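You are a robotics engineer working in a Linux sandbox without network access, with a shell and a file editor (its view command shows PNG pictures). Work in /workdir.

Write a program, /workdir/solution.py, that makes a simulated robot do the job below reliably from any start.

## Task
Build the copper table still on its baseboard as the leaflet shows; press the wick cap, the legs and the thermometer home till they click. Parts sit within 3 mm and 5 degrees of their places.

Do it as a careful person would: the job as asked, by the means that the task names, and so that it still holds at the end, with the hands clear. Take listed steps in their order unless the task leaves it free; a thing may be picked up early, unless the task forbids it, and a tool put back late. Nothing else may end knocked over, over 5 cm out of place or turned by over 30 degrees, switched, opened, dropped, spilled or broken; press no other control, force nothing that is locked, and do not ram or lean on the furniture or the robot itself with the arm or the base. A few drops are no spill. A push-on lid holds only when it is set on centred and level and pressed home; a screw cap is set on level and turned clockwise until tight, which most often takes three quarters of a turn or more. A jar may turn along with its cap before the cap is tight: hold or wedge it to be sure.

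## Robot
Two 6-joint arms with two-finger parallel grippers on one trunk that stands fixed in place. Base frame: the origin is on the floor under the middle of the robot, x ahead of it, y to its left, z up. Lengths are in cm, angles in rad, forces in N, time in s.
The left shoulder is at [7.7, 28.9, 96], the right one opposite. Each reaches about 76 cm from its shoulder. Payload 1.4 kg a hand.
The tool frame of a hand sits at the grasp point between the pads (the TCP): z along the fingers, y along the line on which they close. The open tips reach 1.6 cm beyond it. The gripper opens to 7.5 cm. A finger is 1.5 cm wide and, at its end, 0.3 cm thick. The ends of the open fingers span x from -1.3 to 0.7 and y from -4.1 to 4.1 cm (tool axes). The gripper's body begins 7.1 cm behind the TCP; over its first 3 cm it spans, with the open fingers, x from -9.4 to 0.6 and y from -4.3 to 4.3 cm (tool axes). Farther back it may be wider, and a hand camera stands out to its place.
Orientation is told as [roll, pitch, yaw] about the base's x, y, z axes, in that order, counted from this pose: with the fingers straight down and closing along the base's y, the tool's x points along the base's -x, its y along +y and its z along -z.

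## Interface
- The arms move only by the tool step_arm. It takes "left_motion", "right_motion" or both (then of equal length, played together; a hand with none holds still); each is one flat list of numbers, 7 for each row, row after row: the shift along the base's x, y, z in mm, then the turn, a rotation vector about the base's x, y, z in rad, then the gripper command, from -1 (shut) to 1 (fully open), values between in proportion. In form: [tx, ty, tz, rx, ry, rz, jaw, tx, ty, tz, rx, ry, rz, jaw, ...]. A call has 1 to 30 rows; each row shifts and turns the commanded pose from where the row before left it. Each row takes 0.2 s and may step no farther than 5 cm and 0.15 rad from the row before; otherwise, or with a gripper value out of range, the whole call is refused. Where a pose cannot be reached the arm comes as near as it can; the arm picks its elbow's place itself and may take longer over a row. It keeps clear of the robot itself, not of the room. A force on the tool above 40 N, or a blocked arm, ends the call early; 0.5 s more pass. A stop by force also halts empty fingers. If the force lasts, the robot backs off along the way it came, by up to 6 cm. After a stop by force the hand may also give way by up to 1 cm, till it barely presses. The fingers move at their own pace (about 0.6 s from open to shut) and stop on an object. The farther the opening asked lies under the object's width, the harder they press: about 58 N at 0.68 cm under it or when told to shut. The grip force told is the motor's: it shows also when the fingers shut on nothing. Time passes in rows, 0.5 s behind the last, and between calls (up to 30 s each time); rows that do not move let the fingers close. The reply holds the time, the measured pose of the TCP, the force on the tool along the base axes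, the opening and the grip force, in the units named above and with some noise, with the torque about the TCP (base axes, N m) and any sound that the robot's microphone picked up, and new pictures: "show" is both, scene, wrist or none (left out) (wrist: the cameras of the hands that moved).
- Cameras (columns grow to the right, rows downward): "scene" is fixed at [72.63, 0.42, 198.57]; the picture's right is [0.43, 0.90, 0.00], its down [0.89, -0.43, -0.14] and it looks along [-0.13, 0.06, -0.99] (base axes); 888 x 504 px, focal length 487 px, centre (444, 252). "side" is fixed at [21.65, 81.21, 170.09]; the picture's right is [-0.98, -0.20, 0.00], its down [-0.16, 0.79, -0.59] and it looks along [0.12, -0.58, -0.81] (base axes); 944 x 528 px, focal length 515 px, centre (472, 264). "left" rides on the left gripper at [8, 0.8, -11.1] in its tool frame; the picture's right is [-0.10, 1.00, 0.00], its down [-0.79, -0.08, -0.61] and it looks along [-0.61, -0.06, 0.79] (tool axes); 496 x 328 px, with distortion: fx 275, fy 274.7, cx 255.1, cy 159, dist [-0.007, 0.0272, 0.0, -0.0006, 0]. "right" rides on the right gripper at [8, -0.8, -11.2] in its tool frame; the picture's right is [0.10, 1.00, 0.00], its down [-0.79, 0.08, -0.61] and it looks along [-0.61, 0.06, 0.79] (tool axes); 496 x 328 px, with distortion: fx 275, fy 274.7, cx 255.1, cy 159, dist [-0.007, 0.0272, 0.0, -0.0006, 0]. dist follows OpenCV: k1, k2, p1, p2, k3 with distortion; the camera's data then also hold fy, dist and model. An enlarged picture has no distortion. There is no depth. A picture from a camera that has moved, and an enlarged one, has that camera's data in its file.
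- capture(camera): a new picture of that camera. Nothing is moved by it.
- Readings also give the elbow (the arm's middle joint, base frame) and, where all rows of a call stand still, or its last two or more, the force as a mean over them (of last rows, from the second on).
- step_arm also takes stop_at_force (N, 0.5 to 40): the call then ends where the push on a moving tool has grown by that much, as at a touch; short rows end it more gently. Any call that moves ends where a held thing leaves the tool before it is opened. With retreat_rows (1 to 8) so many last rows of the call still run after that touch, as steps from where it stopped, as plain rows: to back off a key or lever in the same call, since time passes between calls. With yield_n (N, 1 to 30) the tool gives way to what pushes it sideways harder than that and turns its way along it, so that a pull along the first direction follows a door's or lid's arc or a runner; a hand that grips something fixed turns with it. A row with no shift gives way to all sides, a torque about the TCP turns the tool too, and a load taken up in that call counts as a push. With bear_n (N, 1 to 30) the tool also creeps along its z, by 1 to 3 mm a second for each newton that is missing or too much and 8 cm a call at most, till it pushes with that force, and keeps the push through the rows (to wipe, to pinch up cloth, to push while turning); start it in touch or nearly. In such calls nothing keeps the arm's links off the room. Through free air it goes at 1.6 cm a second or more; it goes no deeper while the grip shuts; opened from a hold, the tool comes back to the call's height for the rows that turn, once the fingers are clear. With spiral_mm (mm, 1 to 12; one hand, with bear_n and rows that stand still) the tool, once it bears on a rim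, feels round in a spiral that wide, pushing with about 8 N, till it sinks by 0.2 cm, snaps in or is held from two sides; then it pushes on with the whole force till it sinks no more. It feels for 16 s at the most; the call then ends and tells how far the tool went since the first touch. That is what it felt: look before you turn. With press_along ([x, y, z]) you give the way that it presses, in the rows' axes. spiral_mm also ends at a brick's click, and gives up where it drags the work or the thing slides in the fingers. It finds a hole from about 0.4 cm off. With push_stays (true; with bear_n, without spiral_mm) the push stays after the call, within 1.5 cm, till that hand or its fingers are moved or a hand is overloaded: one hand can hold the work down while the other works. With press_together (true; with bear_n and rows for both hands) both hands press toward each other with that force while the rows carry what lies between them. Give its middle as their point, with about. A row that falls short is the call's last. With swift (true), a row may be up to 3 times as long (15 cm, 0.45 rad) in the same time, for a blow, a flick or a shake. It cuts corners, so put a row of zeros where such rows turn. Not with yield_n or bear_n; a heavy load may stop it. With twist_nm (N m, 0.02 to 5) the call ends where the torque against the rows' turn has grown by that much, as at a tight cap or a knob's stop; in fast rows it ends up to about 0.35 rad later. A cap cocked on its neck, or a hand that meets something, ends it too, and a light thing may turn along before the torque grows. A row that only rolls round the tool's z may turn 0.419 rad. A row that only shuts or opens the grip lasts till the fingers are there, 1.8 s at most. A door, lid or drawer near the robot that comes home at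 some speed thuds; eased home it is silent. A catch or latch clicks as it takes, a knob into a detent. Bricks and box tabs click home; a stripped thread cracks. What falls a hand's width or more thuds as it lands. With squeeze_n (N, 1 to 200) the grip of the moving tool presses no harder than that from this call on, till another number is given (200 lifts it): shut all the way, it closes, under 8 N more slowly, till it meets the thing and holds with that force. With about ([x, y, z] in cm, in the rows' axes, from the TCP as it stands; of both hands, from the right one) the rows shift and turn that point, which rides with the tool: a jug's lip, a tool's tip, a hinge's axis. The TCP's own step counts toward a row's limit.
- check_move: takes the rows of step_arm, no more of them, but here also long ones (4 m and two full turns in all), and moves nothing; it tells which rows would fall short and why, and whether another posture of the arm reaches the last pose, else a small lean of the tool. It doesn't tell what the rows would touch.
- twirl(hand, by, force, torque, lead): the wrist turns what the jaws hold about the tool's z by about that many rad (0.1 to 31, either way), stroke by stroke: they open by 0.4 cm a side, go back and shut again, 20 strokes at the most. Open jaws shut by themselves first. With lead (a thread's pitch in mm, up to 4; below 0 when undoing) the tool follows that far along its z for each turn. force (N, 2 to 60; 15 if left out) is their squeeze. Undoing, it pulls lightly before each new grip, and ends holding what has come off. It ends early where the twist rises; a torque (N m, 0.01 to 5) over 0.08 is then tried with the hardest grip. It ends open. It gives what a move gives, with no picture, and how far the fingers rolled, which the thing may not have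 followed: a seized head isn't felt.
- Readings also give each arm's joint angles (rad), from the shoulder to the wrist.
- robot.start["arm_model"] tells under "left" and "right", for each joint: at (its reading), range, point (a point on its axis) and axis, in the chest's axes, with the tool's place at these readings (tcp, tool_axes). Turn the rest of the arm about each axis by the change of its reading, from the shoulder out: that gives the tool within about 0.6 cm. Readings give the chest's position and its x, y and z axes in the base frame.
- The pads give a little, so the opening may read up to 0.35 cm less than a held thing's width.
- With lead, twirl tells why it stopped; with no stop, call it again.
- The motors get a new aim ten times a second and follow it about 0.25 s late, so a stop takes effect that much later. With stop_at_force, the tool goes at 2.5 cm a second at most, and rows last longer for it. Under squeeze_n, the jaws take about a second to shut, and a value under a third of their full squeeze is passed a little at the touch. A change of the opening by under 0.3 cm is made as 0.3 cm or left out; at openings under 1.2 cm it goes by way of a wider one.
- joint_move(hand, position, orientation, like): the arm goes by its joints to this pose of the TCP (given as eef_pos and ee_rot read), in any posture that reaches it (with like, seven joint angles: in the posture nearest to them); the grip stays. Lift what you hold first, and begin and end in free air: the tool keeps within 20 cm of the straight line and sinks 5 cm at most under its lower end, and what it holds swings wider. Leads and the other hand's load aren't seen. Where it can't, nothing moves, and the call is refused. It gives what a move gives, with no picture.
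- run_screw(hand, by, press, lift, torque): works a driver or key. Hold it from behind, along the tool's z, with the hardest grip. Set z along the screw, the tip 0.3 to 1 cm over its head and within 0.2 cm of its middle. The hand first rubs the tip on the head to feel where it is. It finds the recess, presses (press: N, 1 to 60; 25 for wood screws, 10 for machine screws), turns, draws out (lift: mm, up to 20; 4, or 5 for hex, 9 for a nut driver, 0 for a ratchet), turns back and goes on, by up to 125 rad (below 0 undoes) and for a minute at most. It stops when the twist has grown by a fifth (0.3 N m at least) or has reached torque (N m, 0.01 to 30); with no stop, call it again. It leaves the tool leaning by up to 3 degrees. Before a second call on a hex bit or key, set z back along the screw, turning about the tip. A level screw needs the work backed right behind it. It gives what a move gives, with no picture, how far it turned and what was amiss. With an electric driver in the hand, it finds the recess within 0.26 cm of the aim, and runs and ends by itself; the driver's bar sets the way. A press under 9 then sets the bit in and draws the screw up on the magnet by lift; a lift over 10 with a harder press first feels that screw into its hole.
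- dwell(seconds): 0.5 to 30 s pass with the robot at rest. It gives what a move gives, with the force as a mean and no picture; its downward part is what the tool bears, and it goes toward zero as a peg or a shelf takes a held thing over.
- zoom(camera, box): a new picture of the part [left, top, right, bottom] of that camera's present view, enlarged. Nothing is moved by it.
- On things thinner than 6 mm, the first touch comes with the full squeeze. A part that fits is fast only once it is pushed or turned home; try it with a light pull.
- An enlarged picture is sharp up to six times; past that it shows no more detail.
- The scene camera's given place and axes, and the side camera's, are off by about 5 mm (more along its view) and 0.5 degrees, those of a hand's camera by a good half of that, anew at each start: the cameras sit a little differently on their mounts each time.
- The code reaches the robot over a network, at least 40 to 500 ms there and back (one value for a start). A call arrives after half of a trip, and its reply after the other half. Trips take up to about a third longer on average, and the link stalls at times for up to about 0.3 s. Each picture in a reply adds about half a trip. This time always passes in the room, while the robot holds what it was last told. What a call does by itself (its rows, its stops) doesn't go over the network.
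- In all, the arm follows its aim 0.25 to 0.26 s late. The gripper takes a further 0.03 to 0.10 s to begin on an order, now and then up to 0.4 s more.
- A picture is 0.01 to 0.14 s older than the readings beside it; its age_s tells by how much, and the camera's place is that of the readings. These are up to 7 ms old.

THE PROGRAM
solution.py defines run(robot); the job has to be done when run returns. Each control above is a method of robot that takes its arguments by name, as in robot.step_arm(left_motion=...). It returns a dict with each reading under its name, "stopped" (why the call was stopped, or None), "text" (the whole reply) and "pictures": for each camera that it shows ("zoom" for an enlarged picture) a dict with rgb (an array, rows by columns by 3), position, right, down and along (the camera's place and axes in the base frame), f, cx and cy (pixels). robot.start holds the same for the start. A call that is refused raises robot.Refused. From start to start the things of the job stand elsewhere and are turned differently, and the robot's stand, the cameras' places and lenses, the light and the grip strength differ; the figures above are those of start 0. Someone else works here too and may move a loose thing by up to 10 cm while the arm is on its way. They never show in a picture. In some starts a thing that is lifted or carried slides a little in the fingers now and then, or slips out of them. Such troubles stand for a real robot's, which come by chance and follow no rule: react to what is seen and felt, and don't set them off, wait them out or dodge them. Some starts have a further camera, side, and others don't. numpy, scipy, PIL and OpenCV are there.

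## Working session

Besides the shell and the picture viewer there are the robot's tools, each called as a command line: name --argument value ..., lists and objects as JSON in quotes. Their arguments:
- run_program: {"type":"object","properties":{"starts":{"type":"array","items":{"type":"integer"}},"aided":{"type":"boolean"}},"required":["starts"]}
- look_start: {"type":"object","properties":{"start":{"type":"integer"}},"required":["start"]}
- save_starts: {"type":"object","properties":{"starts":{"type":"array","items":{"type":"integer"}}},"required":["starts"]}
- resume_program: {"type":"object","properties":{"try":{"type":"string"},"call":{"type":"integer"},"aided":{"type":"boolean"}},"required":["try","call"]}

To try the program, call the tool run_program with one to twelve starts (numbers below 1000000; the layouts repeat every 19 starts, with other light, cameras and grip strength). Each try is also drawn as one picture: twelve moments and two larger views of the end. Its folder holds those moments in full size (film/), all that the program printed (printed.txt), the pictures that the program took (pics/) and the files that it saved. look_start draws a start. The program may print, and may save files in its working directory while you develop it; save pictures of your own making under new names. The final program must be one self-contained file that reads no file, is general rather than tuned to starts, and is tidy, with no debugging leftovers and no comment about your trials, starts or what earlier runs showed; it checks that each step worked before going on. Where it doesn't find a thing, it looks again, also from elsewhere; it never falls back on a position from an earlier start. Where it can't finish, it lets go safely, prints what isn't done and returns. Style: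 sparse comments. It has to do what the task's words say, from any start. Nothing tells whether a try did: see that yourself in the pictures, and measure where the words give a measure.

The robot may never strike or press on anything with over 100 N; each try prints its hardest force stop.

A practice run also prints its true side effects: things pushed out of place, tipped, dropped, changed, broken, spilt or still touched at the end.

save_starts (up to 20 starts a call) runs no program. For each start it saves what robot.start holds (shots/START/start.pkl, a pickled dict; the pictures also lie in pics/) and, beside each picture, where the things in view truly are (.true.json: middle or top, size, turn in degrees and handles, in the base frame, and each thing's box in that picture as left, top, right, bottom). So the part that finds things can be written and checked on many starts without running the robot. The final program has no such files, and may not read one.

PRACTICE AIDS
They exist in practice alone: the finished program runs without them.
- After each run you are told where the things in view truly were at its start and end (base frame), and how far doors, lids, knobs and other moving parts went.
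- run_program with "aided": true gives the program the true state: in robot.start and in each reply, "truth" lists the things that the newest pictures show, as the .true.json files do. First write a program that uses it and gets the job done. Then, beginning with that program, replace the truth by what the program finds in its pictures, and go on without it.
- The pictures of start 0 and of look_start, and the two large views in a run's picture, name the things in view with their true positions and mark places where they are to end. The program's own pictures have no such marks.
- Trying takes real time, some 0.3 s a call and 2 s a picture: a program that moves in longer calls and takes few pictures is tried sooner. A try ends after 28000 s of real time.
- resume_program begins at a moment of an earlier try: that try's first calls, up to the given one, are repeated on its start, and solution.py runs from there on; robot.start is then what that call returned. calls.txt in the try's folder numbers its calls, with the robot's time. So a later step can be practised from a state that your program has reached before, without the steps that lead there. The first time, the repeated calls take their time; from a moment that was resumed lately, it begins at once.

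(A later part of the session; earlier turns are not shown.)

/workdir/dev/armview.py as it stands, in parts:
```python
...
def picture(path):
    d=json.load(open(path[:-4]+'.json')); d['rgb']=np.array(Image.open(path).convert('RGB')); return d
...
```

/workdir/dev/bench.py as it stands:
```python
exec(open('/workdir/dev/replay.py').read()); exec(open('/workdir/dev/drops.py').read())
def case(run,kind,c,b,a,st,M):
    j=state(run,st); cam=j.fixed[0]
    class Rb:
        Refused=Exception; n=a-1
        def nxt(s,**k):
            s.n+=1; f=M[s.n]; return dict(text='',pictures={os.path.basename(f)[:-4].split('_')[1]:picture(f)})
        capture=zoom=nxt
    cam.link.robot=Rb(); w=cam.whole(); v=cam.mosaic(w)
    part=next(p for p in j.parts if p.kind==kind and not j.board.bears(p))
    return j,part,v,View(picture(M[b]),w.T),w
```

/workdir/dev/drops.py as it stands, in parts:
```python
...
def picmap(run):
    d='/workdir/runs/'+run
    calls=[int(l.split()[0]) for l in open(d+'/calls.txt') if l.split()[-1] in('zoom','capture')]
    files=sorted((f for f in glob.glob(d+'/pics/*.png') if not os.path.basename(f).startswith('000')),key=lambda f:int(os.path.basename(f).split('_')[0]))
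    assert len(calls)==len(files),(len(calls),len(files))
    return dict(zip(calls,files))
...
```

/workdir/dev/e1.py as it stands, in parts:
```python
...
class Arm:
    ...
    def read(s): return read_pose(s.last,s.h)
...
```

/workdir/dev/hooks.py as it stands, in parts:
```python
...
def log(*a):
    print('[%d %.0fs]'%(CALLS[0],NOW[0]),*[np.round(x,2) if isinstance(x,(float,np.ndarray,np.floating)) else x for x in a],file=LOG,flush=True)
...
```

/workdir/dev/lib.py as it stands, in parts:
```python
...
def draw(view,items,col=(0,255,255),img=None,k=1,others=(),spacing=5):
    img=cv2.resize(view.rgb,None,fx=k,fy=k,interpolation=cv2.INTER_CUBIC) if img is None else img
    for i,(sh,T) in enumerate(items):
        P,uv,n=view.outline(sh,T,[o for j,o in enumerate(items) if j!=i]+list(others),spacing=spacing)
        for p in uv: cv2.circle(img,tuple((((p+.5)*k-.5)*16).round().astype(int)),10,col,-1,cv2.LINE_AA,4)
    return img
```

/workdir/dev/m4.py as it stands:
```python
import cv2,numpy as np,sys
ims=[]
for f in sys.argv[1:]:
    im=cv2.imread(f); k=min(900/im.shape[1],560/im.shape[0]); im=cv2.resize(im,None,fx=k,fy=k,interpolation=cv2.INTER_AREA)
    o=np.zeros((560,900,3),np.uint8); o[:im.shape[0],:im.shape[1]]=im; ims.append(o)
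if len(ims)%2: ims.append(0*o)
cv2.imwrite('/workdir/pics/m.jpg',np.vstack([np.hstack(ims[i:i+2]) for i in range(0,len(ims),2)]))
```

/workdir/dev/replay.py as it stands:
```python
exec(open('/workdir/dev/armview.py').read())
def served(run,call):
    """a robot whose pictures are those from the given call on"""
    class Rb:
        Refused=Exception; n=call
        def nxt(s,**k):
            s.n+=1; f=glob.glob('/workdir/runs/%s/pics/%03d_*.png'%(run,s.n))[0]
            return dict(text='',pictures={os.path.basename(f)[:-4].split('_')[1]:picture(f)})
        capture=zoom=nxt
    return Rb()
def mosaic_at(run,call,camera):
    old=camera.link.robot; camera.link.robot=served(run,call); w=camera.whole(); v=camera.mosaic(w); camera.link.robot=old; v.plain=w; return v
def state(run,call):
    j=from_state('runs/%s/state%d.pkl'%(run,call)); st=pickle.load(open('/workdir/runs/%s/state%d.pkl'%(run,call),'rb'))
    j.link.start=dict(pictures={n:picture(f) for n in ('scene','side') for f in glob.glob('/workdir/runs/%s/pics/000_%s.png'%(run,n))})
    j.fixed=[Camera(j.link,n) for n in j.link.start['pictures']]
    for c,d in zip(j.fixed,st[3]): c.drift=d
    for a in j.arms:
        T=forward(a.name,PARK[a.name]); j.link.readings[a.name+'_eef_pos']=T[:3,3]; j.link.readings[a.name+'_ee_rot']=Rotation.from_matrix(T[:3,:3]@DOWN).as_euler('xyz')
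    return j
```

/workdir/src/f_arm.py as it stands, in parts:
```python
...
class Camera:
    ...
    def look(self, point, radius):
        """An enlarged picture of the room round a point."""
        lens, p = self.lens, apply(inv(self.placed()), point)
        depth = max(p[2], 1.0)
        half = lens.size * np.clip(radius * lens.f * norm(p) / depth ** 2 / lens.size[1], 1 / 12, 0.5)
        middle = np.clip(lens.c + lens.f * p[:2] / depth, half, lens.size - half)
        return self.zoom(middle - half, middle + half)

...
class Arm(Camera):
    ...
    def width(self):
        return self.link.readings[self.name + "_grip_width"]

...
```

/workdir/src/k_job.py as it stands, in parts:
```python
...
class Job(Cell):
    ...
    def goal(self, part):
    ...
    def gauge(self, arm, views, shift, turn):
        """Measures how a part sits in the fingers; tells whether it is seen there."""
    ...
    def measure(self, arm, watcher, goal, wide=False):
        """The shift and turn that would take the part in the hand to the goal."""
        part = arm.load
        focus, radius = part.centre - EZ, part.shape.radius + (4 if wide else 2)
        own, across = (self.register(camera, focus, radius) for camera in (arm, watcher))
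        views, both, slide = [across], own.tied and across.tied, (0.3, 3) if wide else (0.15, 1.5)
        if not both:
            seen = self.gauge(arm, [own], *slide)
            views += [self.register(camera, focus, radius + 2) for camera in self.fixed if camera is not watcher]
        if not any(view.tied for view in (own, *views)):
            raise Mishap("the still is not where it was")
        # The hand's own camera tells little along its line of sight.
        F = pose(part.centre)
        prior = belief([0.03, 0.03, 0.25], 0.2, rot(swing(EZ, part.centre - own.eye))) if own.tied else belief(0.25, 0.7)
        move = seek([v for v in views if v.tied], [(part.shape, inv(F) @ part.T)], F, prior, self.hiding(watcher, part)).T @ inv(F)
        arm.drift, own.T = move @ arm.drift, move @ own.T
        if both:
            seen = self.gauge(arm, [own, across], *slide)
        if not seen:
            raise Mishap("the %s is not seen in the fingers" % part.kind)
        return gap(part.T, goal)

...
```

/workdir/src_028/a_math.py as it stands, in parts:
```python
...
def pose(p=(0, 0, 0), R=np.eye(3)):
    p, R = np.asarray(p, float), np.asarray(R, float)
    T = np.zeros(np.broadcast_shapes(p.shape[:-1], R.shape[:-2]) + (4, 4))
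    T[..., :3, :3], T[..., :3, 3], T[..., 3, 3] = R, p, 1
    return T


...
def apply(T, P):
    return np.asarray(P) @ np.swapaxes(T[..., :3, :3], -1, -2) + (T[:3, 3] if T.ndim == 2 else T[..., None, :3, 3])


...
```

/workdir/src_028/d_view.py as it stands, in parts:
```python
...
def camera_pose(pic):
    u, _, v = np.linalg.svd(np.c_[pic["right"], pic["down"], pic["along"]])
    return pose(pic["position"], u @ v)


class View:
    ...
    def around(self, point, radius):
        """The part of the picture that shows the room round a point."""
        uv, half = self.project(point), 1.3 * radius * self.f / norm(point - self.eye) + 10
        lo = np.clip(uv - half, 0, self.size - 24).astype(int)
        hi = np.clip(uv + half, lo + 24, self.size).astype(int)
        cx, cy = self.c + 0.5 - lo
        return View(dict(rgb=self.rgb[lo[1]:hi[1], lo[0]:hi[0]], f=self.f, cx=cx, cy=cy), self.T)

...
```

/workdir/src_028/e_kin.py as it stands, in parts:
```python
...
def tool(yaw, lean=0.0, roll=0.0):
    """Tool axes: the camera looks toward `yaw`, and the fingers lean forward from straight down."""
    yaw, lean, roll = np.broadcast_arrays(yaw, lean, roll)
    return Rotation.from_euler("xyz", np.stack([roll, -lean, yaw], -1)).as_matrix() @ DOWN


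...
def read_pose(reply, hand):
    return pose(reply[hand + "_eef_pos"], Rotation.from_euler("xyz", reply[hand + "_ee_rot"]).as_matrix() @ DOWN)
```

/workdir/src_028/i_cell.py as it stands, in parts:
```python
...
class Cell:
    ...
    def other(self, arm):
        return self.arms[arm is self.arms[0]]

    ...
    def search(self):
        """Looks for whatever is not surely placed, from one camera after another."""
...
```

```bash
cd /workdir && python3 dev/m4.py runs/028_start64/fits/{375,376,399,403,416,428}.jpg
```

```text
(no output)
```

View /workdir/pics/m.jpg

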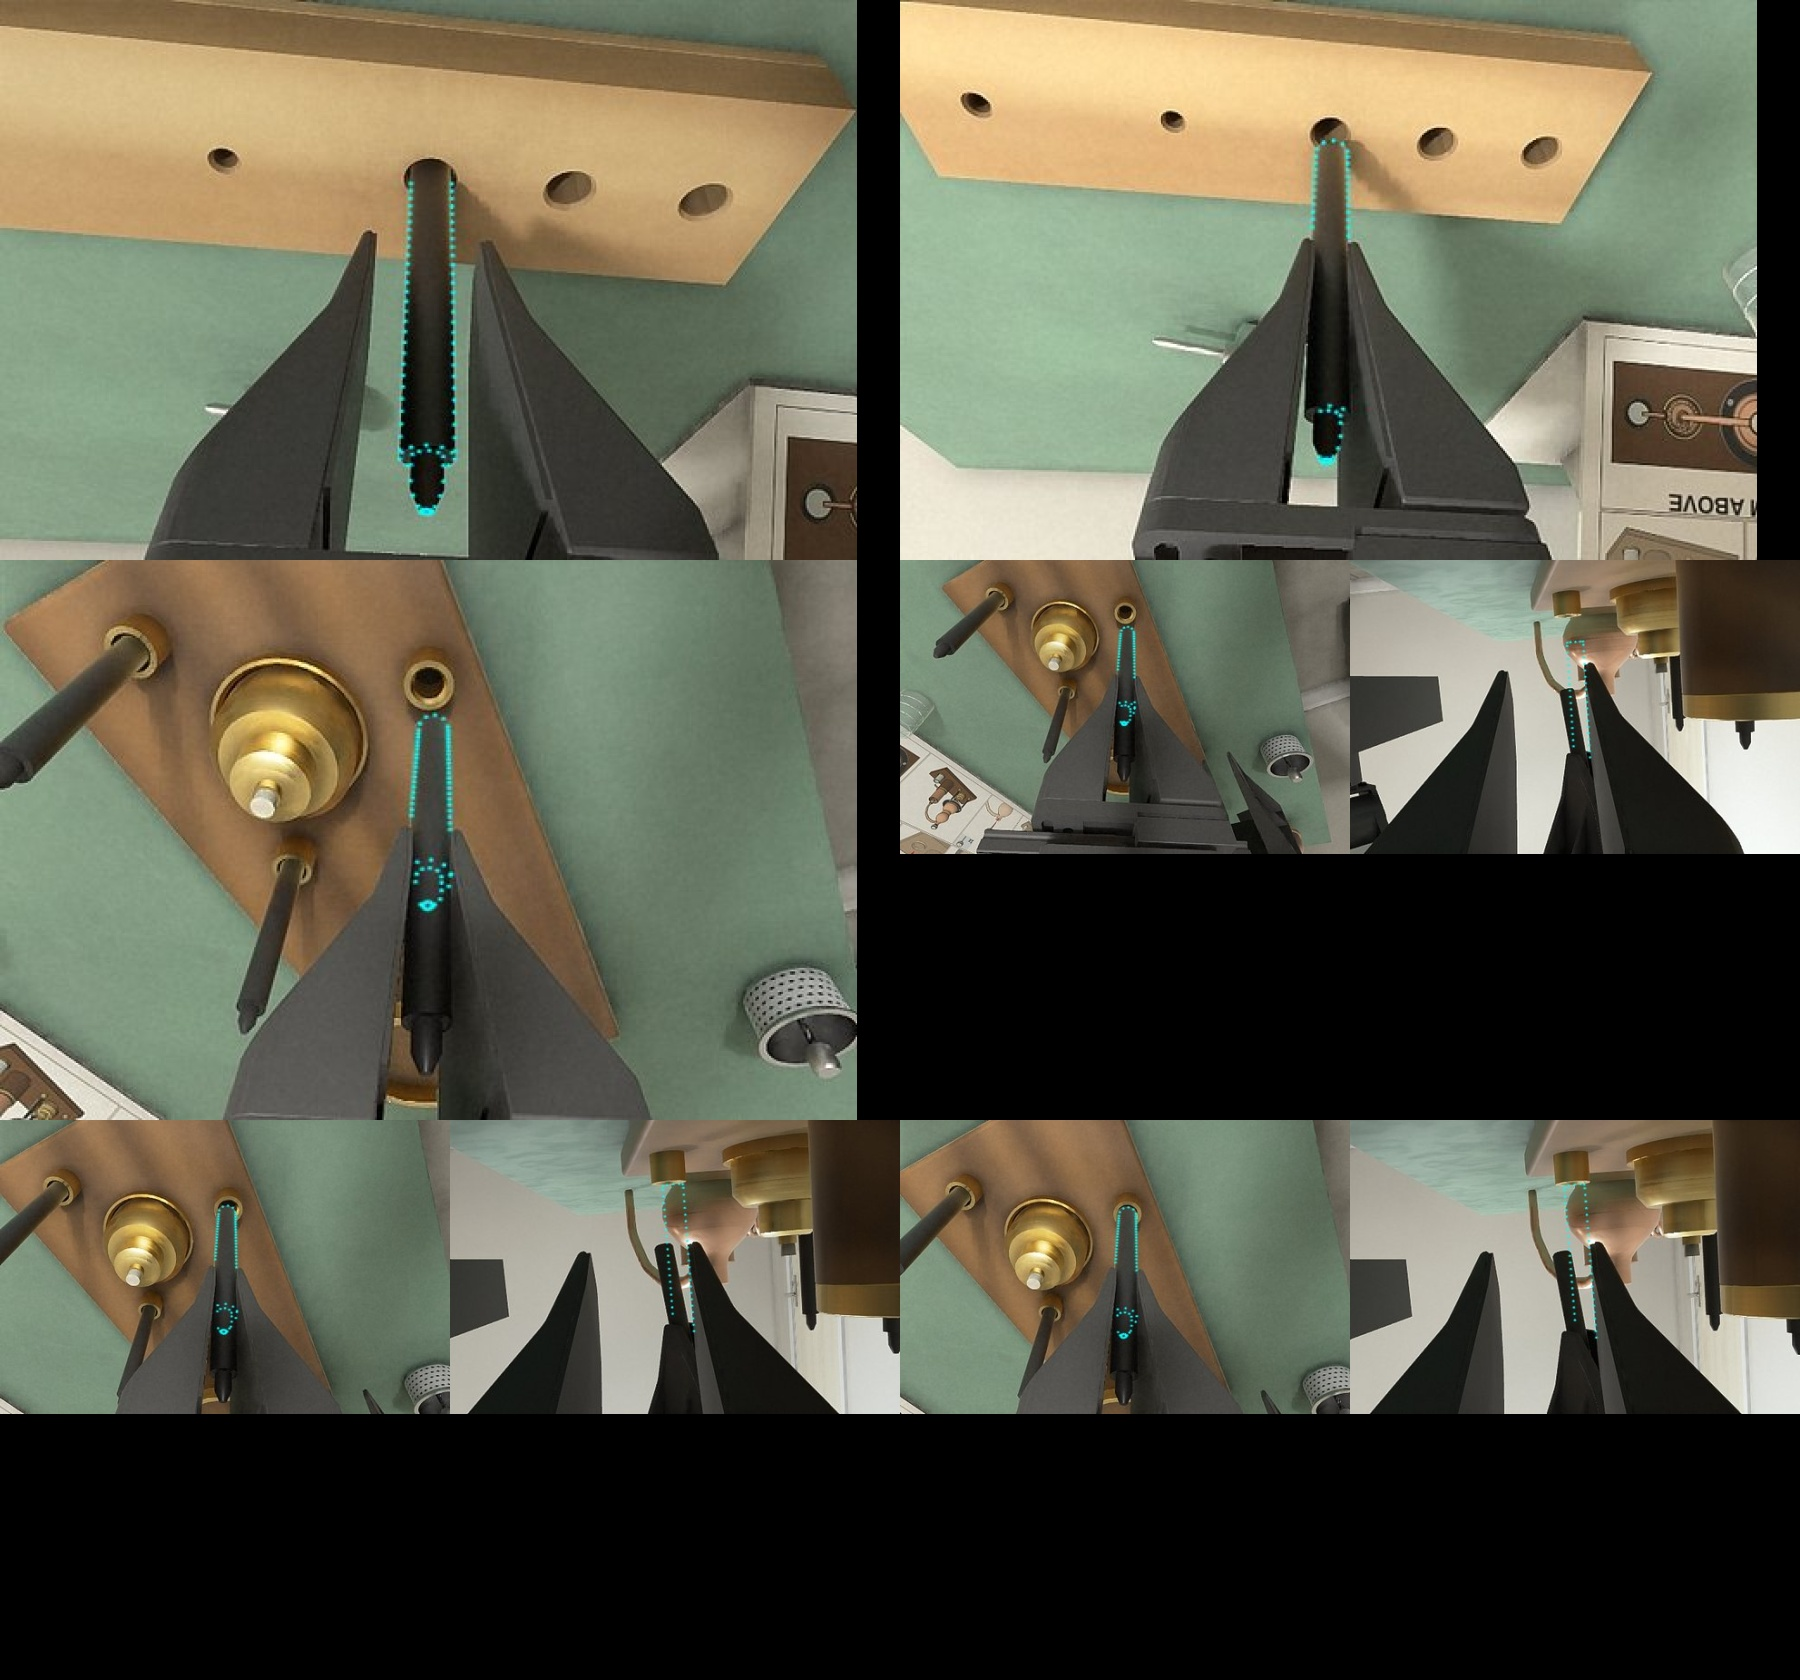

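```bash
cd /workdir && sed -n 1,110p src/h_survey.py; cat dev/armview.py dev/drops.py | head -80; grep -n "def edges" -A22 src/b_shapes.py | tail -50
```

```text
# ---------------------------------------------------------------- finding things on the table

# For each thing, the plainest first: a point in its thickest part, and a radius that it covers there from any side.
CORES = {"leaflet": ((0, 3, 5), 3.5), "baseboard": ((0, 0, 1.8), 5), "block": ((0, 0, 2), 2), "ring": ((0, 0, 0), 3),
         "boiler": ((0, 0, 4), 3), "head": ((0, 0, 3.3), 2.3), "cooler": ((0, 0, 7), 1.2), "sieve": ((0, 0, 1.8), 1.4),
         "burner": ((0, 0, 1.5), 1.4), "cap": ((0, 0, 1), 0.7), "coil": ((0, 0, 4.8), 0.8), "thermometer": ((0, 0, 5), 0.3),
         "leg": ((0, 0, 5), 0.25), "glass": ((0, 0, 2.3), 0), "rest": ((0, 0, 1), 3)}
SPANS = {"ring": 120, "rest": 180, "cooler": 360, "coil": 360}
ROUND = ("burner", "cap", "leg", "boiler", "sieve", "glass", "thermometer")
ON_SIDE = rot(90 * DEG * EY)


def resting(kind, R):
    """The pose on the table with this turn, with the thing's core over the origin."""
    core = R @ CORES[kind][0]
    return pose([-core[0], -core[1], TABLE - (0 if R[2, 2] == 1 else (SHAPES[kind].cloud @ R[2]).min())], R)


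def as_laid_out(kind):
    if kind == "coil":
        return [resting(kind, ON_SIDE @ rot(roll * EZ)) for roll in (0, np.pi)]
    if kind == "thermometer":
        return [resting(kind, rot(tilt * DEG * EY)) for tilt in (90, 99, 72)]
    return [shifted(resting(kind, np.eye(3)), EZ * (1.8 if kind == "ring" else 0))]


@functools.lru_cache
def as_fallen(kind):
    """All the poses in which a part can come to rest."""
    if kind == "ring":
        return [resting(kind, np.eye(3))]
    cloud, i = SHAPES[kind].cloud, np.arange(3000)
    z = 1 - (2 * i + 1) / len(i)
    ups = np.r_[[EZ, -EZ], np.c_[np.sqrt(1 - z * z) * np.cos(2.4 * i), np.sqrt(1 - z * z) * np.sin(2.4 * i), z]]
    height = -((cloud[ConvexHull(cloud).vertices] - cloud.mean(0)) @ ups.T).min(0)
    stable, kept = height <= height[cKDTree(ups).query(ups, 25)[1]].min(1), []
    for up in ups[stable][np.argsort(height[stable])]:
        alike = [abs(np.arccos(u[2]) - np.arccos(up[2])) < 0.25 if kind in ROUND + ("coil",) else u @ up > 0.9 for u in kept]
        if not any(alike):
            kept.append(up)
    return [resting(kind, rot(np.pi * EX) if up[2] == -1 else rot(swing(up, EZ))) for up in kept[:5]]


def as_leaning(kind):
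    rolls, step = {"head": (6, 20), "coil": (2, 15)}.get(kind, (1, 15))
    tilts = {"ring": range(15, 90, 15), "leg": (55, 75, 105, 125), "glass": (20, 70, 110)}.get(kind, range(15, 180, step))
    return [resting(kind, rot(tilt * DEG * EY) @ rot(roll * 2 * np.pi / rolls * EZ)) for tilt in tilts for roll in range(rolls)]


def grounded(shape, T, most):
    """The pose put down on the table or the baseboard, if it is that near."""
    high = apply(T, shape.cloud)[:, 2].min() - TABLE
    high -= BOARD_TOP * (high > 1.45)
    return shifted(T, -high * EZ) if high < most else T


def as_set_down(kind):
    """The poses in which a part may be left on the table, the handiest first."""
    return as_laid_out(kind)[:kind != "leg"] + [T for T in as_fallen(kind) if abs(T[2, 2]) < 0.6 or kind == "ring"][:2]


def doubt_at_rest(T, shift, turn):
    """The belief in the pose of a thing that stands, or lies and may have rolled."""
    if abs(T[2, 2]) > 0.97:
        return belief([shift, shift, 0.12], [0.6, 0.6, turn])
    side = unit(np.cross(EZ, T[:3, 2]))
    doubt = belief([shift, shift, 0.15], [0.6, 4, turn], np.c_[np.cross(side, EZ), side, EZ])
    roll = np.r_[0, 0, 0, T[:3, 2]] * 6 * turn * DEG
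    return np.linalg.inv(np.linalg.inv(doubt) + np.outer(roll, roll))


def merit(fit):
    return fit.total - 0.25 * fit.count


def refine(view, group, T, shift, turn, others):
    """The fit of a thing at rest near the pose T."""
    shape = group[0][0]
    F = pose(apply(T, shape.centre))
    L = inv(F) @ T
    fit = seek([view.around(F[:3, 3], shape.radius + 2 + 3 * shift)], [(s, L @ M) for s, M in group], F, doubt_at_rest(T, shift, turn), others)
    fit.T = fit.T @ L
    return fit


def best_spin(views, kind, T, others, span):
    """The fit of a nearly round thing, turned about its own axis by up to half the span either way."""
    shape, prior = SHAPES[kind], belief(0.1, [0.4, 0.4, 4], T[:3, :3])
    views = [view.around(apply(T, shape.centre), shape.radius + 3) for view in views]
    return max((Fit(views, [(shape, np.eye(4))], T @ spin(a * DEG), prior, others, (6, 3)) for a in np.arange(-span / 2, span / 2, 8)), key=merit)


def respun(views, part, others):
    """The pose of a nearly round part, turned about its axis if that fits the pictures clearly better."""
    now, best = (best_spin(views, part.kind, part.T, others, span) for span in (16, 360))
    return part.T @ spin(heading((inv(part.T) @ best.T)[:, 0])) if merit(best) > merit(now) + 4 else part.T


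def end_for_end(view, part, T, others):
    """The pose of a lying leg or glass, whose two ends are easily mistaken."""
    if part.kind not in ("leg", "glass") or abs(T[2, 2]) > 0.7:
        return T
    F, group = T @ pose(part.shape.centre), [(part.shape, pose(-part.shape.centre))]
    guesses = [F @ pose(d * EZ, rot(a * EX)) for a in (0, np.pi) for d in np.arange(-1.5, 1.6, 0.3)]
    return max((Fit([view], group, U, belief(0.1, 1), others, (6, 3)) for U in guesses), key=merit).T @ group[0][1]


def within(corners, P, margin):
    sides = ConvexHull(corners[:, :2]).equations
__name__='x'; exec(open('/workdir/dev/fake.py').read()); os.chdir('/workdir')
from PIL import Image
def sends(run):
    rec=[r for r in pickle.load(open('/workdir/runs/%s/rec.pkl'%run,'rb')) if r['tag']=='send']
    calls=[l for l in open('/workdir/runs/%s/calls.txt'%run) if 'step_arm' in l]; n=0; out={}
    for r in rec:
        n+=(len(r['aims'])+29)//30
        if n<=len(calls): out[int(calls[n-1].split()[0])]=r
    return out
def picture(path):
    d=json.load(open(path[:-4]+'.json')); d['rgb']=np.array(Image.open(path).convert('RGB')); return d
def over(view,arm,q,k=1):
    img=cv2.resize(view.rgb,None,fx=k,fy=k,interpolation=cv2.INTER_CUBIC); img=np.uint8(255*(img/255.)**0.6)
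    P=balls(arm,q,4.0)[len(FINGERS):]; R=RADII[len(FINGERS):]; m=np.zeros(img.shape[:2],np.uint8)
    for p,r in zip(P,R):
        z=apply(inv(view.T),p)[2]
        if z>r: cv2.circle(m,tuple((view.project(p)*k).astype(int)),int(k*r*view.f/z),1,-1)
    cv2.drawContours(img,cv2.findContours(m,cv2.RETR_LIST,cv2.CHAIN_APPROX_NONE)[0],-1,(0,255,255),1)
    J=apply(arm.drift,chain(arm.name,q)[1]); uv=(view.project(J)*k).astype(int)
    for a,b in zip(uv,uv[1:]): cv2.line(img,tuple(a),tuple(b),(255,0,0),1); cv2.circle(img,tuple(b),3,(255,0,0),-1)
    return img
import glob,re,os
def picmap(run):
    d='/workdir/runs/'+run
    calls=[int(l.split()[0]) for l in open(d+'/calls.txt') if l.split()[-1] in('zoom','capture')]
    files=sorted((f for f in glob.glob(d+'/pics/*.png') if not os.path.basename(f).startswith('000')),key=lambda f:int(os.path.basename(f).split('_')[0]))
    assert len(calls)==len(files),(len(calls),len(files))
    return dict(zip(calls,files))
def drops(run):
    out=[]
    for d in sorted(glob.glob('/workdir/runs/%s_start*'%run)):
        L=open(d+'/log.txt').read().split('\n'); kind=None; M=picmap(os.path.basename(d))
        caps=[c for c in M if M[c].endswith('_scene.png')]
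        states=sorted(int(re.findall(r'state(\d+)',f)[0]) for f in glob.glob(d+'/state*.pkl'))
        for l in L:
            m=re.search(r'took (\w+)',l)
            if m: kind=m.group(1)
            if 'TEST DROP after' in l or 'step |' in l and 'left the tool' in l:
                c=int(l[1:].split()[0]); out.append((os.path.basename(d),kind,c,max(x for x in caps if x<c),min(x for x in caps if x>c),max(x for x in states if x<c),M))
    return out
92-        P, D, side = P[ok], D[ok], unit(side[ok]) * self.r
93-        return np.r_[P + side, P - side], np.r_[D, D]
94-
95-    def hides(self, P, eye):
96-        V = unit(eye - P)
97-        vd, dd = V @ self.d.T, (self.d ** 2).sum(1)
98-        vw = V @ self.p.T - (V * P).sum(1)[:, None]
99-        dw = (self.p * self.d).sum(1) - P @ self.d.T
100-        s = np.clip((vd * vw - dw) / (dd - vd * vd + 1e-9), 0, 1)
101-        t = vw + s * vd
102-        ww = (self.p ** 2).sum(1) - 2 * P @ self.p.T + (P ** 2).sum(1)[:, None]
103-        between = (t > 0) & (t < norm(eye - P, axis=1)[:, None])
104-        return ((ww + 2 * s * dw + s * s * dd - t * t < (0.93 * self.r) ** 2) & between).any(1)
105-
106-    def surface(self, step):
107-        P = self.axis(step)[0]
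108-        return np.concatenate([P + self.r * v for v in AXES])
109-
110-    def pieces(self):
--
121:    def edges(self, eye, step):
122-        P, D = [np.zeros((0, 3))], [np.zeros((0, 3))]
123-        for i, j in self.pairs:
124-            d = self.v[j] - self.v[i]
125-            k = int(norm(d) / step) + 1
126-            P.append(self.v[i] + np.outer((np.arange(k) + 0.5) / k, d))
127-            D.append(np.tile(unit(d), (k, 1)))
128-        return np.concatenate(P), np.concatenate(D)
129-
130-    def hides(self, P, eye):
131-        rate = (eye - P) @ self.planes[:, :3].T
132-        t = -(P @ self.planes[:, :3].T + self.planes[:, 3] + 0.01) / np.where(np.abs(rate) < 1e-9, 1e-9, rate)
133-        return np.where(rate < 0, t, 0).max(1) < np.where(rate >= 0, t, 1).min(1)
134-
135-    def surface(self, step):
136-        out = []
137-        for a, b, c in self.v[ConvexHull(self.v).simplices]:
138-            u, w = (np.linspace(0, 1, int(max(norm(p - a), norm(b - c)) / step) + 2) for p in (b, c))
139-            uw = np.array(list(itertools.product(u, w)))
140-            out.append(a + uw[uw.sum(1) < 1.001] @ [b - a, c - a])
141-        return np.concatenate(out)
142-
143-    def pieces(self):
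--
176:    def edges(self, T, eye, step):
177-        P, D = map(np.concatenate, zip(*(s.edges(apply(inv(T), eye), step) for s in self.solids)))
178-        P, D = apply(T, P), D @ T[:3, :3].T
179-        seen = ~self.hides(T, P, eye)
180-        return P[seen], D[seen]
181-
```

```bash
mkdir -p /workdir/dev && cd /workdir && cat > dev/legs.py <<'EOF'
exec(open('/workdir/dev/bench.py').read())
def stand(j,arm,pic,width=None):
    T=camera_pose(pic)@inv(arm.given_mount); r=j.link.readings
    r[arm.name+'_eef_pos']=T[:3,3]; r[arm.name+'_ee_rot']=Rotation.from_matrix(T[:3,:3]@DOWN).as_euler('xyz')
    if width is not None: r[arm.name+'_grip_width']=width
def serve(j,pics):
    class Rb:
        Refused=Exception
        def zoom(s,**k): return dict(text='',pictures={'zoom':pics.pop(0)})
    j.link.robot=Rb()
def legcases(run):
    L=open('/workdir/runs/%s/log.txt'%run).read().split('\n'); out=[]
    for i,l in enumerate(L):
        m=re.search(r'choose leg \S+ (\w+) lean (\d+) z (\S+)',l)
        if not(m and 'STEP leg' in L[i-1]) or 'spot' not in L[i+1]: continue
        c=dict(run=run,st=int(L[i-1][1:].split()[0]),arm=m.group(1),lean=float(m.group(2)),z=float(m.group(3)),g=[],m=[],end='?',ms=[])
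        for l in L[i+1:]:
            if not l.startswith('['): continue
            n=int(l[1:].split()[0])
            if 'took leg' in l: c['w']=float(l.split()[5])
            if '  post ' in l: c['post']=l.split()[-1]
            if 'gauge leg' in l and 'post' not in c and n not in c['g']: c['g'].append(n)
            if 'register' in l and 'post' in c and len(c['m'])<4: c['m'].append(n)
            if 'SEATED' in l or 'MISHAP' in l or 'STEP' in l: c['end']=l.split('] ',1)[1][:40]; break
        if 'w' in c and c['g'] and c['lean']<60: out.append(c)
    return out
def replay(c,shots=None):
    j=state(c['run'],c['st']); M=picmap(c['run']); arm=j.arms[c['arm']=='right']; other=j.other(arm)
    part=next(p for p in j.parts if p.kind=='leg' and not p.clicked)
    if abs(part.T[2,2])<0.9: return None
    Rr=tool(0,c['lean']*DEG); Gg=pose([0,0,c['z']])@pose(-Rr@PAD,Rr); held=inv(Gg)
    part.parent,part.local,part.width,arm.load,part.gripped=arm,held,c['w'],part,held; out=[]
    def rel():
        ax=part.local[:3,2]; a0=held[:3,2]; ang=np.degrees(np.arctan2(np.cross(a0,ax)[1],a0@ax)); p=apply(inv(part.local),PAD)
        return '(%+.0f° s%+.1f o%.1f)'%(ang,p[2]-c['z'],norm(p[:2]))
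    def shot(views):
        if shots is not None: shots.extend(cv2.resize(draw(v.around(part.centre,6),[(part.shape,part.T)],spacing=7),(360,360)) for v in views)
    for i,n in enumerate(c['g']):
        pic=picture(M[n]); stand(j,arm,pic,c['w']); serve(j,[pic]); v=arm.look(part.centre,5)
        seen=j.gauge(arm,[v],*((0.25,4) if i==0 else (0.4,8))); out.append(rel()+('' if seen else '?')); shot([v])
    if c.get('post') in HANDS and len(c['m'])==4:
        for k in (0,2):
            pics=[picture(M[n]) for n in c['m'][k:k+2]]; stand(j,arm,pics[0]); stand(j,other,pics[1]); serve(j,list(pics))
            got=[]; g0=j.gauge
            def g(arm,views,*a): got[:]=views; return g0(arm,views,*a)
            j.gauge=g
            try: j.measure(arm,other,j.goal(part),k==0); out.append('|'+rel())
            except (Mishap,IndexError) as e: out.append('|!'+str(e)[:20])
            j.gauge=g0; shot(got)
    return out
if __name__=='x' and len(sys.argv)>1 and sys.argv[0].endswith('legs.py'):
    for pat in sys.argv[1:]:
        for d in sorted(glob.glob('/workdir/runs/%s*'%pat)):
            for c in legcases(os.path.basename(d)):
                t0=time.time(); r=replay(c)
                if r: print(c['run'],c['st'],'L%d z%.1f'%(c['lean'],c['z']),*r,c['end'][:12],'%.0fs'%(time.time()-t0),flush=True)
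EOF
grep -n "def read_pose" -A5 src/*.py; grep -n "def from_state" -A14 dev/fake.py; (time python3 dev/legs.py 028_start6[4-7] > /tmp/a.txt 2>&1 &  python3 dev/legs.py 028_start68 028_start69 028_start70 026_start > /tmp/b.txt 2>&1; wait); cat /tmp/a.txt /tmp/b.txt
```

```text
src/e_kin.py:66:def read_pose(reply, hand):
src/e_kin.py-67-    return pose(reply[hand + "_eef_pos"], Rotation.from_euler("xyz", reply[hand + "_ee_rot"]).as_matrix() @ DOWN)
src/e_kin.py-68-
22:def from_state(path):
23-    calls,things,arms,drifts,corners,sockets,lenses,mounts=pickle.load(open('/workdir/'+path,'rb'))
24-    j=Job(R(3)); j.corners=corners; j.calibrated=True; j.sockets={j.things[i]:p for i,p in sockets.items()}
25-    for a,s,m in zip(j.arms,arms,mounts): a.bias,a.mount,a.stand,a.lead,a.loose,a.jaw=s; a.given_mount=m; a.drift=a.stand
26-    for b,(k,T,p,sure,cl,ck) in zip(j.things,things): b.local=None if T is False else T; b.sure,b.clarity,b.clicked=sure,cl,ck
27-    Ts=[b.local for b in j.things]
28-    for b,T,t in zip(j.things,Ts,things):
29-        if t[2] is not None: b.parent,b.local=j.things[t[2]],inv(Ts[t[2]])@T
30-    return j
028_start64 146 L16 z6.5 (-5° s+0.1 o0.3) (+3° s+0.2 o0.2) (+1° s+0.2 o0.3) |(+1° s+0.1 o0.2) |(+1° s+0.1 o0.2) SEATED [ 0.3 9s
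028_start64 222 L16 z6.5 (-9° s-0.5 o0.1) (-9° s-0.4 o0.2) (-7° s-0.3 o0.2) (-9° s+2.1 o0.1) |(-7° s+2.2 o0.1) |(-7° s+2.2 o0.0) MISHAP the l 10s
028_start64 443 L16 z5.0 (-0° s+0.0 o0.1) (+2° s+0.1 o0.1) (-3° s+2.0 o0.6) (-3° s+1.6 o0.8) |(-4° s+1.8 o1.2) |(-1° s+1.8 o1.3) MISHAP the l 11s
028_start65 152 L40 z5.0 (-7° s+0.0 o0.0) (-7° s-0.0 o0.1) |(-1° s+0.0 o0.6) |(-0° s+0.0 o0.6) SEATED [ 0.5 7s
028_start65 200 L24 z6.5 (-9° s-0.3 o0.2) MISHAP the l 1s
028_start65 360 L32 z5.0 (+2° s+0.0 o0.2) (+2° s+0.0 o0.3) |(+1° s-0.0 o0.4) |(+1° s+0.0 o0.4) SEATED [ 0.1 8s
028_start66 164 L40 z6.5 (-1° s+0.1 o0.1) (-0° s+0.1 o0.2) |(+0° s+0.1 o0.3) |(+0° s+0.1 o0.3) SEATED [-0.  6s
028_start66 213 L24 z6.5 (-10° s+0.6 o0.1) MISHAP the l 2s
028_start66 332 L32 z5.0 (-2° s+0.0 o0.1) (+1° s+0.0 o0.1) |(+0° s+0.0 o0.1) |(+0° s+0.0 o0.1) SEATED [ 0.  8s
028_start67 160 L40 z5.0 (+1° s-0.2 o0.1) (+1° s-0.2 o0.1) (+1° s-0.2 o0.2) |(+1° s-0.3 o0.2) |(+1° s-0.3 o0.2) SEATED [ 0.3 8s
028_start67 218 L24 z6.5 (-2° s+0.0 o0.1) (-1° s+0.0 o0.3) |(-0° s+0.0 o0.3) |(-0° s+0.0 o0.3) SEATED [ 0.4 8s
028_start67 276 L48 z5.0 (-3° s-0.2 o0.1) (-2° s-0.6 o0.4) (-2° s-0.6 o0.5) |(-0° s-0.6 o0.4) |(+0° s-0.6 o0.4) SEATED [ 0.1 8s
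028_start68 163 L48 z5.0 (-1° s-0.1 o0.1) (-1° s-0.1 o0.1) |(-1° s-0.1 o0.1) |(-1° s-0.1 o0.1) SEATED [ 0.1 8s
028_start68 226 L40 z6.5 (-1° s+0.0 o0.2) (+0° s+0.0 o0.3) |(+0° s+0.1 o0.3) |(+0° s+0.0 o0.3) SEATED [ 0.2 8s
028_start68 281 L24 z5.0 (-0° s+0.1 o0.1) (+1° s+0.1 o0.2) (+1° s+0.1 o0.3) |(+1° s+0.1 o0.2) |(+1° s+0.1 o0.2) SEATED [-0.1 9s
028_start69 148 L40 z5.0 (+1° s+0.1 o0.1) (+0° s+0.1 o0.1) |(+0° s+0.1 o0.1) |(+0° s+0.1 o0.1) SEATED [ 0.2 8s
028_start69 199 L48 z5.0 (+2° s+0.2 o0.2) (+1° s+0.2 o0.4) |(+1° s+0.2 o0.4) |(+1° s+0.2 o0.4) SEATED [-0.  7s
028_start69 247 L24 z5.0 (+0° s-0.1 o0.0) (+1° s-0.1 o0.0) |(+0° s-0.1 o0.0) |(+0° s-0.1 o0.0) SEATED [ 0.1 8s
028_start70 137 L40 z5.0 (-6° s-0.1 o0.2) (+0° s-0.1 o0.2) |(+1° s-0.1 o0.2) |(+1° s-0.1 o0.2) SEATED [ 0.1 8s
028_start70 194 L32 z6.5 (-6° s-0.1 o0.2) (+2° s-0.1 o0.1) (+2° s-0.0 o0.2) |(+1° s-0.1 o0.1) |(+1° s-0.1 o0.1) SEATED [ 0.2 10s
028_start70 243 L24 z5.0 (-5° s+0.6 o0.2) (-5° s+0.6 o0.1) |(-5° s+0.6 o0.1) |(-5° s+0.6 o0.1) SEATED [-0.3 8s
Traceback (most recent call last):
  File "/workdir/dev/legs.py", line 54, in <module>
    for c in legcases(os.path.basename(d)):
             ~~~~~~~~^^^^^^^^^^^^^^^^^^^^^
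  File "/workdir/dev/legs.py", line 12, in legcases
    L=open('/workdir/runs/%s/log.txt'%run).read().split('\n'); out=[]
      ~~~~^^^^^^^^^^^^^^^^^^^^^^^^^^^^^^^^
FileNotFoundError: [Errno 2] No such file or directory: '/workdir/runs/026_start0/log.txt'
real	1m26.792s
user	1m25.378s
sys	0m0.730s
```

```bash
cd /workdir && sed -i "s#for d in sorted(glob.glob('/workdir/runs/%s\*'%pat)):#for d in sorted(os.path.dirname(f) for f in glob.glob('/workdir/runs/%s*/log.txt'%pat)):#" dev/legs.py && ls runs | grep "^02[3-7]" | tr '\n' ' '; (python3 dev/legs.py 024 027 > /tmp/a2.txt 2>&1 &  python3 dev/legs.py 025 026 > /tmp/b2.txt 2>&1; wait); cat /tmp/a2.txt /tmp/b2.txt | cut -c1-200
```

```text
023_start0 023_start1 024_start38 024_start39 024_start41 024_start44 024_start50 024_start51 025_start42 025_start45 025_start46 025_start48 025_start49 025_start52 025_start54 025_start55 026_start0 027_start56 027_start57 027_start58 027_start59 027_start60 027_start61 027_start62 027_start63 024_start38 170 L56 z6.5 (-1° s-0.2 o0.3) (-1° s-0.2 o0.3) |(-0° s-0.2 o0.3) |(+0° s-0.2 o0.3) SEATED [ 0.1 8s
024_start38 220 L56 z8.0 (-5° s-0.1 o0.1) (-4° s-0.1 o0.1) |!a call was refused:  |!a call was refused:  SEATED [-1.2 4s
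024_start38 277 L32 z5.0 (+2° s-0.1 o0.2) (+2° s-0.1 o0.3) |(+2° s-0.1 o0.3) |(+1° s-0.1 o0.3) SEATED [-0.5 7s
024_start39 261 L48 z5.0 (+1° s+0.2 o0.3) (+0° s+0.2 o0.4) |(+1° s+0.2 o0.4) |(+1° s+0.2 o0.4) SEATED [-0.1 8s
024_start41 276 L40 z6.5 (-4° s-0.0 o0.1) (+2° s+0.0 o0.2) |(+1° s+0.0 o0.3) |(+0° s+0.0 o0.3) SEATED [-0.2 8s
024_start41 334 L48 z6.5 (-1° s-0.2 o0.1) (+2° s-0.2 o0.3) (+2° s-0.2 o0.3) |(-0° s-0.1 o0.4) |(-0° s-0.1 o0.4) SEATED [-0.  10s
024_start44 297 L48 z6.5 (-7° s-0.6 o0.2) (+0° s-0.5 o0.3) (-5° s-0.5 o0.2) |(+2° s-0.6 o0.2) |(+1° s-0.6 o0.2) SEATED [-0.4 8s
024_start50 150 L40 z5.0 (+1° s-0.1 o0.1) (+0° s-0.1 o0.2) |(+0° s-0.1 o0.2) |(+0° s-0.1 o0.2) SEATED [ 0.2 8s
024_start50 199 L48 z5.0 (+1° s-0.1 o0.3) (-1° s-0.1 o0.4) |(-1° s-0.1 o0.4) |(-1° s-0.1 o0.4) SEATED [ 0.2 8s
024_start50 246 L24 z5.0 (+1° s-0.1 o0.1) (-9° s-0.3 o0.1) |(-2° s-0.3 o0.5) |(-1° s-0.3 o0.5) SEATED [-0.1 7s
024_start51 147 L40 z5.0 (+2° s-0.0 o0.1) (+1° s-0.1 o0.2) |(+1° s-0.1 o0.2) |(+1° s-0.0 o0.2) SEATED [ 0.  6s
024_start51 192 L32 z6.5 (+2° s+0.7 o0.2) (+2° s+0.7 o0.2) |(+1° s+0.6 o0.3) |(+0° s+0.6 o0.3) SEATED [ 0.1 7s
024_start51 241 L24 z5.0 (-3° s+0.5 o0.1) (+3° s+0.6 o0.2) (+4° s+0.6 o0.1) |(+1° s+0.6 o0.3) |(+1° s+0.6 o0.3) SEATED [-0.4 8s
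027_start56 204 L40 z5.0 (-8° s+0.5 o0.0) MISHAP the r 1s
027_start56 238 L40 z6.5 (+1° s-0.0 o0.1) MISHAP there 1s
027_start56 370 L32 z5.0 (+1° s-0.1 o0.1) MISHAP there 1s
027_start57 285 L56 z5.0 (+1° s+0.5 o0.1) (-1° s+0.5 o0.1) |(+0° s+0.5 o0.1) |(+0° s+0.5 o0.1) SEATED [ 0.1 6s
027_start57 348 L56 z8.0 (-1° s-0.1 o0.1) (-3° s-0.1 o0.3) (-3° s-0.1 o0.4) |(+0° s-0.1 o0.1) |(+0° s-0.1 o0.1) SEATED [-0.1 7s
027_start57 412 L32 z5.0 (-0° s-0.2 o0.1) MISHAP the r 1s
027_start58 385 L48 z5.0 (-0° s-0.0 o0.2) (-1° s-0.0 o0.2) |(-0° s-0.0 o0.2) |(-0° s-0.0 o0.2) SEATED [-0.  7s
027_start59 170 L32 z5.0 (+1° s+0.1 o0.0) (+1° s+0.1 o0.0) |(+1° s+0.1 o0.0) |(+1° s+0.1 o0.0) SEATED [ 0.  7s
027_start59 215 L32 z6.5 (-4° s+0.5 o0.2) MISHAP the r 1s
027_start59 249 L32 z5.0 (-2° s+0.6 o0.1) MISHAP there 1s
027_start59 856 L0 z6.5 (+0° s+0.0 o0.0)? MISHAP there 2s
027_start60 313 L40 z6.5 (-6° s+0.0 o0.1) (+1° s+0.1 o0.1) |(+1° s+0.1 o0.2) |(+1° s+0.1 o0.1) SEATED [ 0.1 7s
027_start60 369 L48 z6.5 (-1° s-0.1 o0.1) (+1° s-0.1 o0.2) |(+0° s-0.1 o0.2) |(+0° s-0.1 o0.2) SEATED [ 0.2 6s
027_start61 143 L40 z5.0 (+2° s+0.0 o0.2) MISHAP the r 1s
027_start62 193 L32 z6.5 (+2° s+0.1 o0.1) (+2° s+0.1 o0.1) |(+1° s+0.0 o0.2) |(+0° s+0.0 o0.2) SEATED [ 0.2 8s
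027_start62 239 L8 z5.0 (+4° s+0.0 o0.1) MISHAP the r 2s
027_start62 271 L8 z5.0 (+1° s+0.0 o0.1) (+0° s+0.0 o0.1) |(+0° s+0.0 o0.1) |(+1° s+0.1 o0.1) SEATED [ 0.1 10s
027_start63 256 L48 z6.5 (-6° s+0.3 o0.1) MISHAP the r 2s
027_start63 292 L48 z5.0 (-1° s+0.1 o0.1) MISHAP there 1s
025_start42 131 L40 z5.0 (-2° s-0.1 o0.1) (-6° s+0.9 o0.1) (-7° s+0.9 o0.1) |(-0° s-0.0 o0.6) |(+0° s-0.0 o0.6) SEATED [ 0.2 8s
025_start42 190 L40 z5.0 (-0° s+0.0 o0.0) (+5° s+0.1 o0.5) (+4° s+0.1 o0.6) |(+2° s+0.1 o0.6) |(+2° s+0.1 o0.7) SEATED [-0.  8s
025_start42 247 L24 z5.0 (-2° s+0.1 o0.0) (+3° s+0.1 o0.2) (+3° s+0.1 o0.2) |(+2° s+0.1 o0.2) |(+2° s+0.1 o0.2) SEATED [-0.3 10s
025_start45 247 L16 z6.5 (+5° s+0.4 o0.5) (+1° s+0.5 o0.7) |(+1° s+0.5 o0.7) |(+1° s+0.5 o0.7) SEATED [ 0.1 6s
025_start45 296 L16 z6.5 (-2° s+0.0 o0.3) (-15° s+3.2 o0.1) |(-14° s+2.9 o0.1) |(-15° s+2.9 o0.1) SEATED [ 0.1 9s
025_start45 341 L16 z5.0 (+3° s+0.1 o0.1) (+9° s+0.3 o0.1) |(+1° s+0.3 o0.7) |(+0° s+0.3 o0.7) SEATED [-0.2 8s
025_start46 145 L40 z5.0 (-6° s-0.1 o0.1) (+0° s-0.0 o0.1) |(+0° s-0.0 o0.1) |(+0° s-0.0 o0.1) SEATED [ 0.1 8s
025_start46 188 L24 z6.5 (-0° s+0.1 o0.1) (+1° s+0.1 o0.1) |(+0° s+0.1 o0.1) |(+0° s+0.1 o0.1) SEATED [-0.  8s
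025_start46 237 L32 z5.0 (-1° s+0.0 o0.1) (-1° s+0.0 o0.2) |(-1° s+0.0 o0.2) |(-0° s+0.0 o0.2) SEATED [-0.1 7s
025_start48 153 L40 z5.0 (-6° s-0.0 o0.1) (+0° s-0.0 o0.2) (+1° s-0.0 o0.3) |(+0° s-0.0 o0.3) |(-0° s+0.2 o0.3) MISHAP the l 7s
025_start48 373 L24 z6.5 (+0° s-0.1 o0.1) (+0° s-0.1 o0.1) |(-1° s-0.1 o0.1) |(-1° s-0.1 o0.1) SEATED [ 0.5 7s
025_start48 431 L48 z5.0 (+0° s-0.1 o0.3) (-1° s-0.1 o0.4) |(+0° s-0.1 o0.4) |(-0° s-0.1 o0.4) SEATED [ 0.1 7s
025_start49 128 L48 z5.0 (-1° s+0.0 o0.1) (-1° s+0.0 o0.1) |(-0° s-0.0 o0.1) |(+0° s-0.0 o0.1) SEATED [ 0.  7s
025_start49 181 L40 z6.5 (-6° s-0.1 o0.2) (-1° s-0.1 o0.1) |(-1° s-0.1 o0.2) |(-1° s-0.1 o0.2) SEATED [ 0.2 6s
025_start49 224 L24 z5.0 (-1° s-0.1 o0.2) (-0° s-0.1 o0.3) |(-0° s-0.1 o0.3) |(-0° s-0.1 o0.3) SEATED [ 0.1 7s
025_start52 138 L24 z6.5 (-5° s+0.0 o0.1) (+0° s+0.3 o0.2) (+2° s+0.3 o0.3) |(+0° s+0.3 o0.2) |(+0° s+0.3 o0.2) SEATED [ 0.2 8s
025_start52 198 L8 z6.5 (-0° s-0.1 o0.2) (-18° s+2.9 o0.1) |(-17° s+3.0 o0.3) |!the leg is not seen  SEATED [ 0.6 10s
025_start52 245 L16 z5.0 (-1° s+0.1 o0.1) (-0° s+0.2 o0.2) |(-0° s+0.1 o0.2) |(-0° s+0.1 o0.2) SEATED [ 0.1 9s
025_start54 158 L48 z6.5 (+1° s+0.0 o0.1) (+1° s+0.0 o0.1) |(+1° s-0.0 o0.1) |(+1° s-0.0 o0.1) SEATED [-0.1 6s
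025_start54 215 L32 z6.5 (-4° s-0.1 o0.2) (+1° s-0.0 o0.2) |(+1° s-0.0 o0.1) |(+0° s-0.0 o0.1) SEATED [ 0.4 8s
025_start54 259 L48 z6.5 (-1° s-0.0 o0.0) (+3° s-0.0 o0.3) (-4° s-0.0 o0.1) |(+0° s+0.0 o0.9) |(+0° s+0.0 o0.9) SEATED [ 0.1 8s
025_start55 145 L56 z5.0 (-1° s+0.1 o0.1) (-5° s+0.2 o0.2) |(-4° s+0.2 o0.2) |(-3° s+0.1 o0.2) SEATED [ 0.2 7s
025_start55 200 L40 z6.5 (+2° s+0.0 o0.2) (+2° s-0.0 o0.2) |(+1° s+0.0 o0.3) |(+1° s+0.0 o0.3) SEATED [-0.2 8s
025_start55 246 L56 z5.0 (-1° s+0.0 o0.1) (-2° s+0.1 o0.1) |(-1° s+0.0 o0.1) |(-1° s+0.0 o0.1) SEATED [ 0.  7s
```

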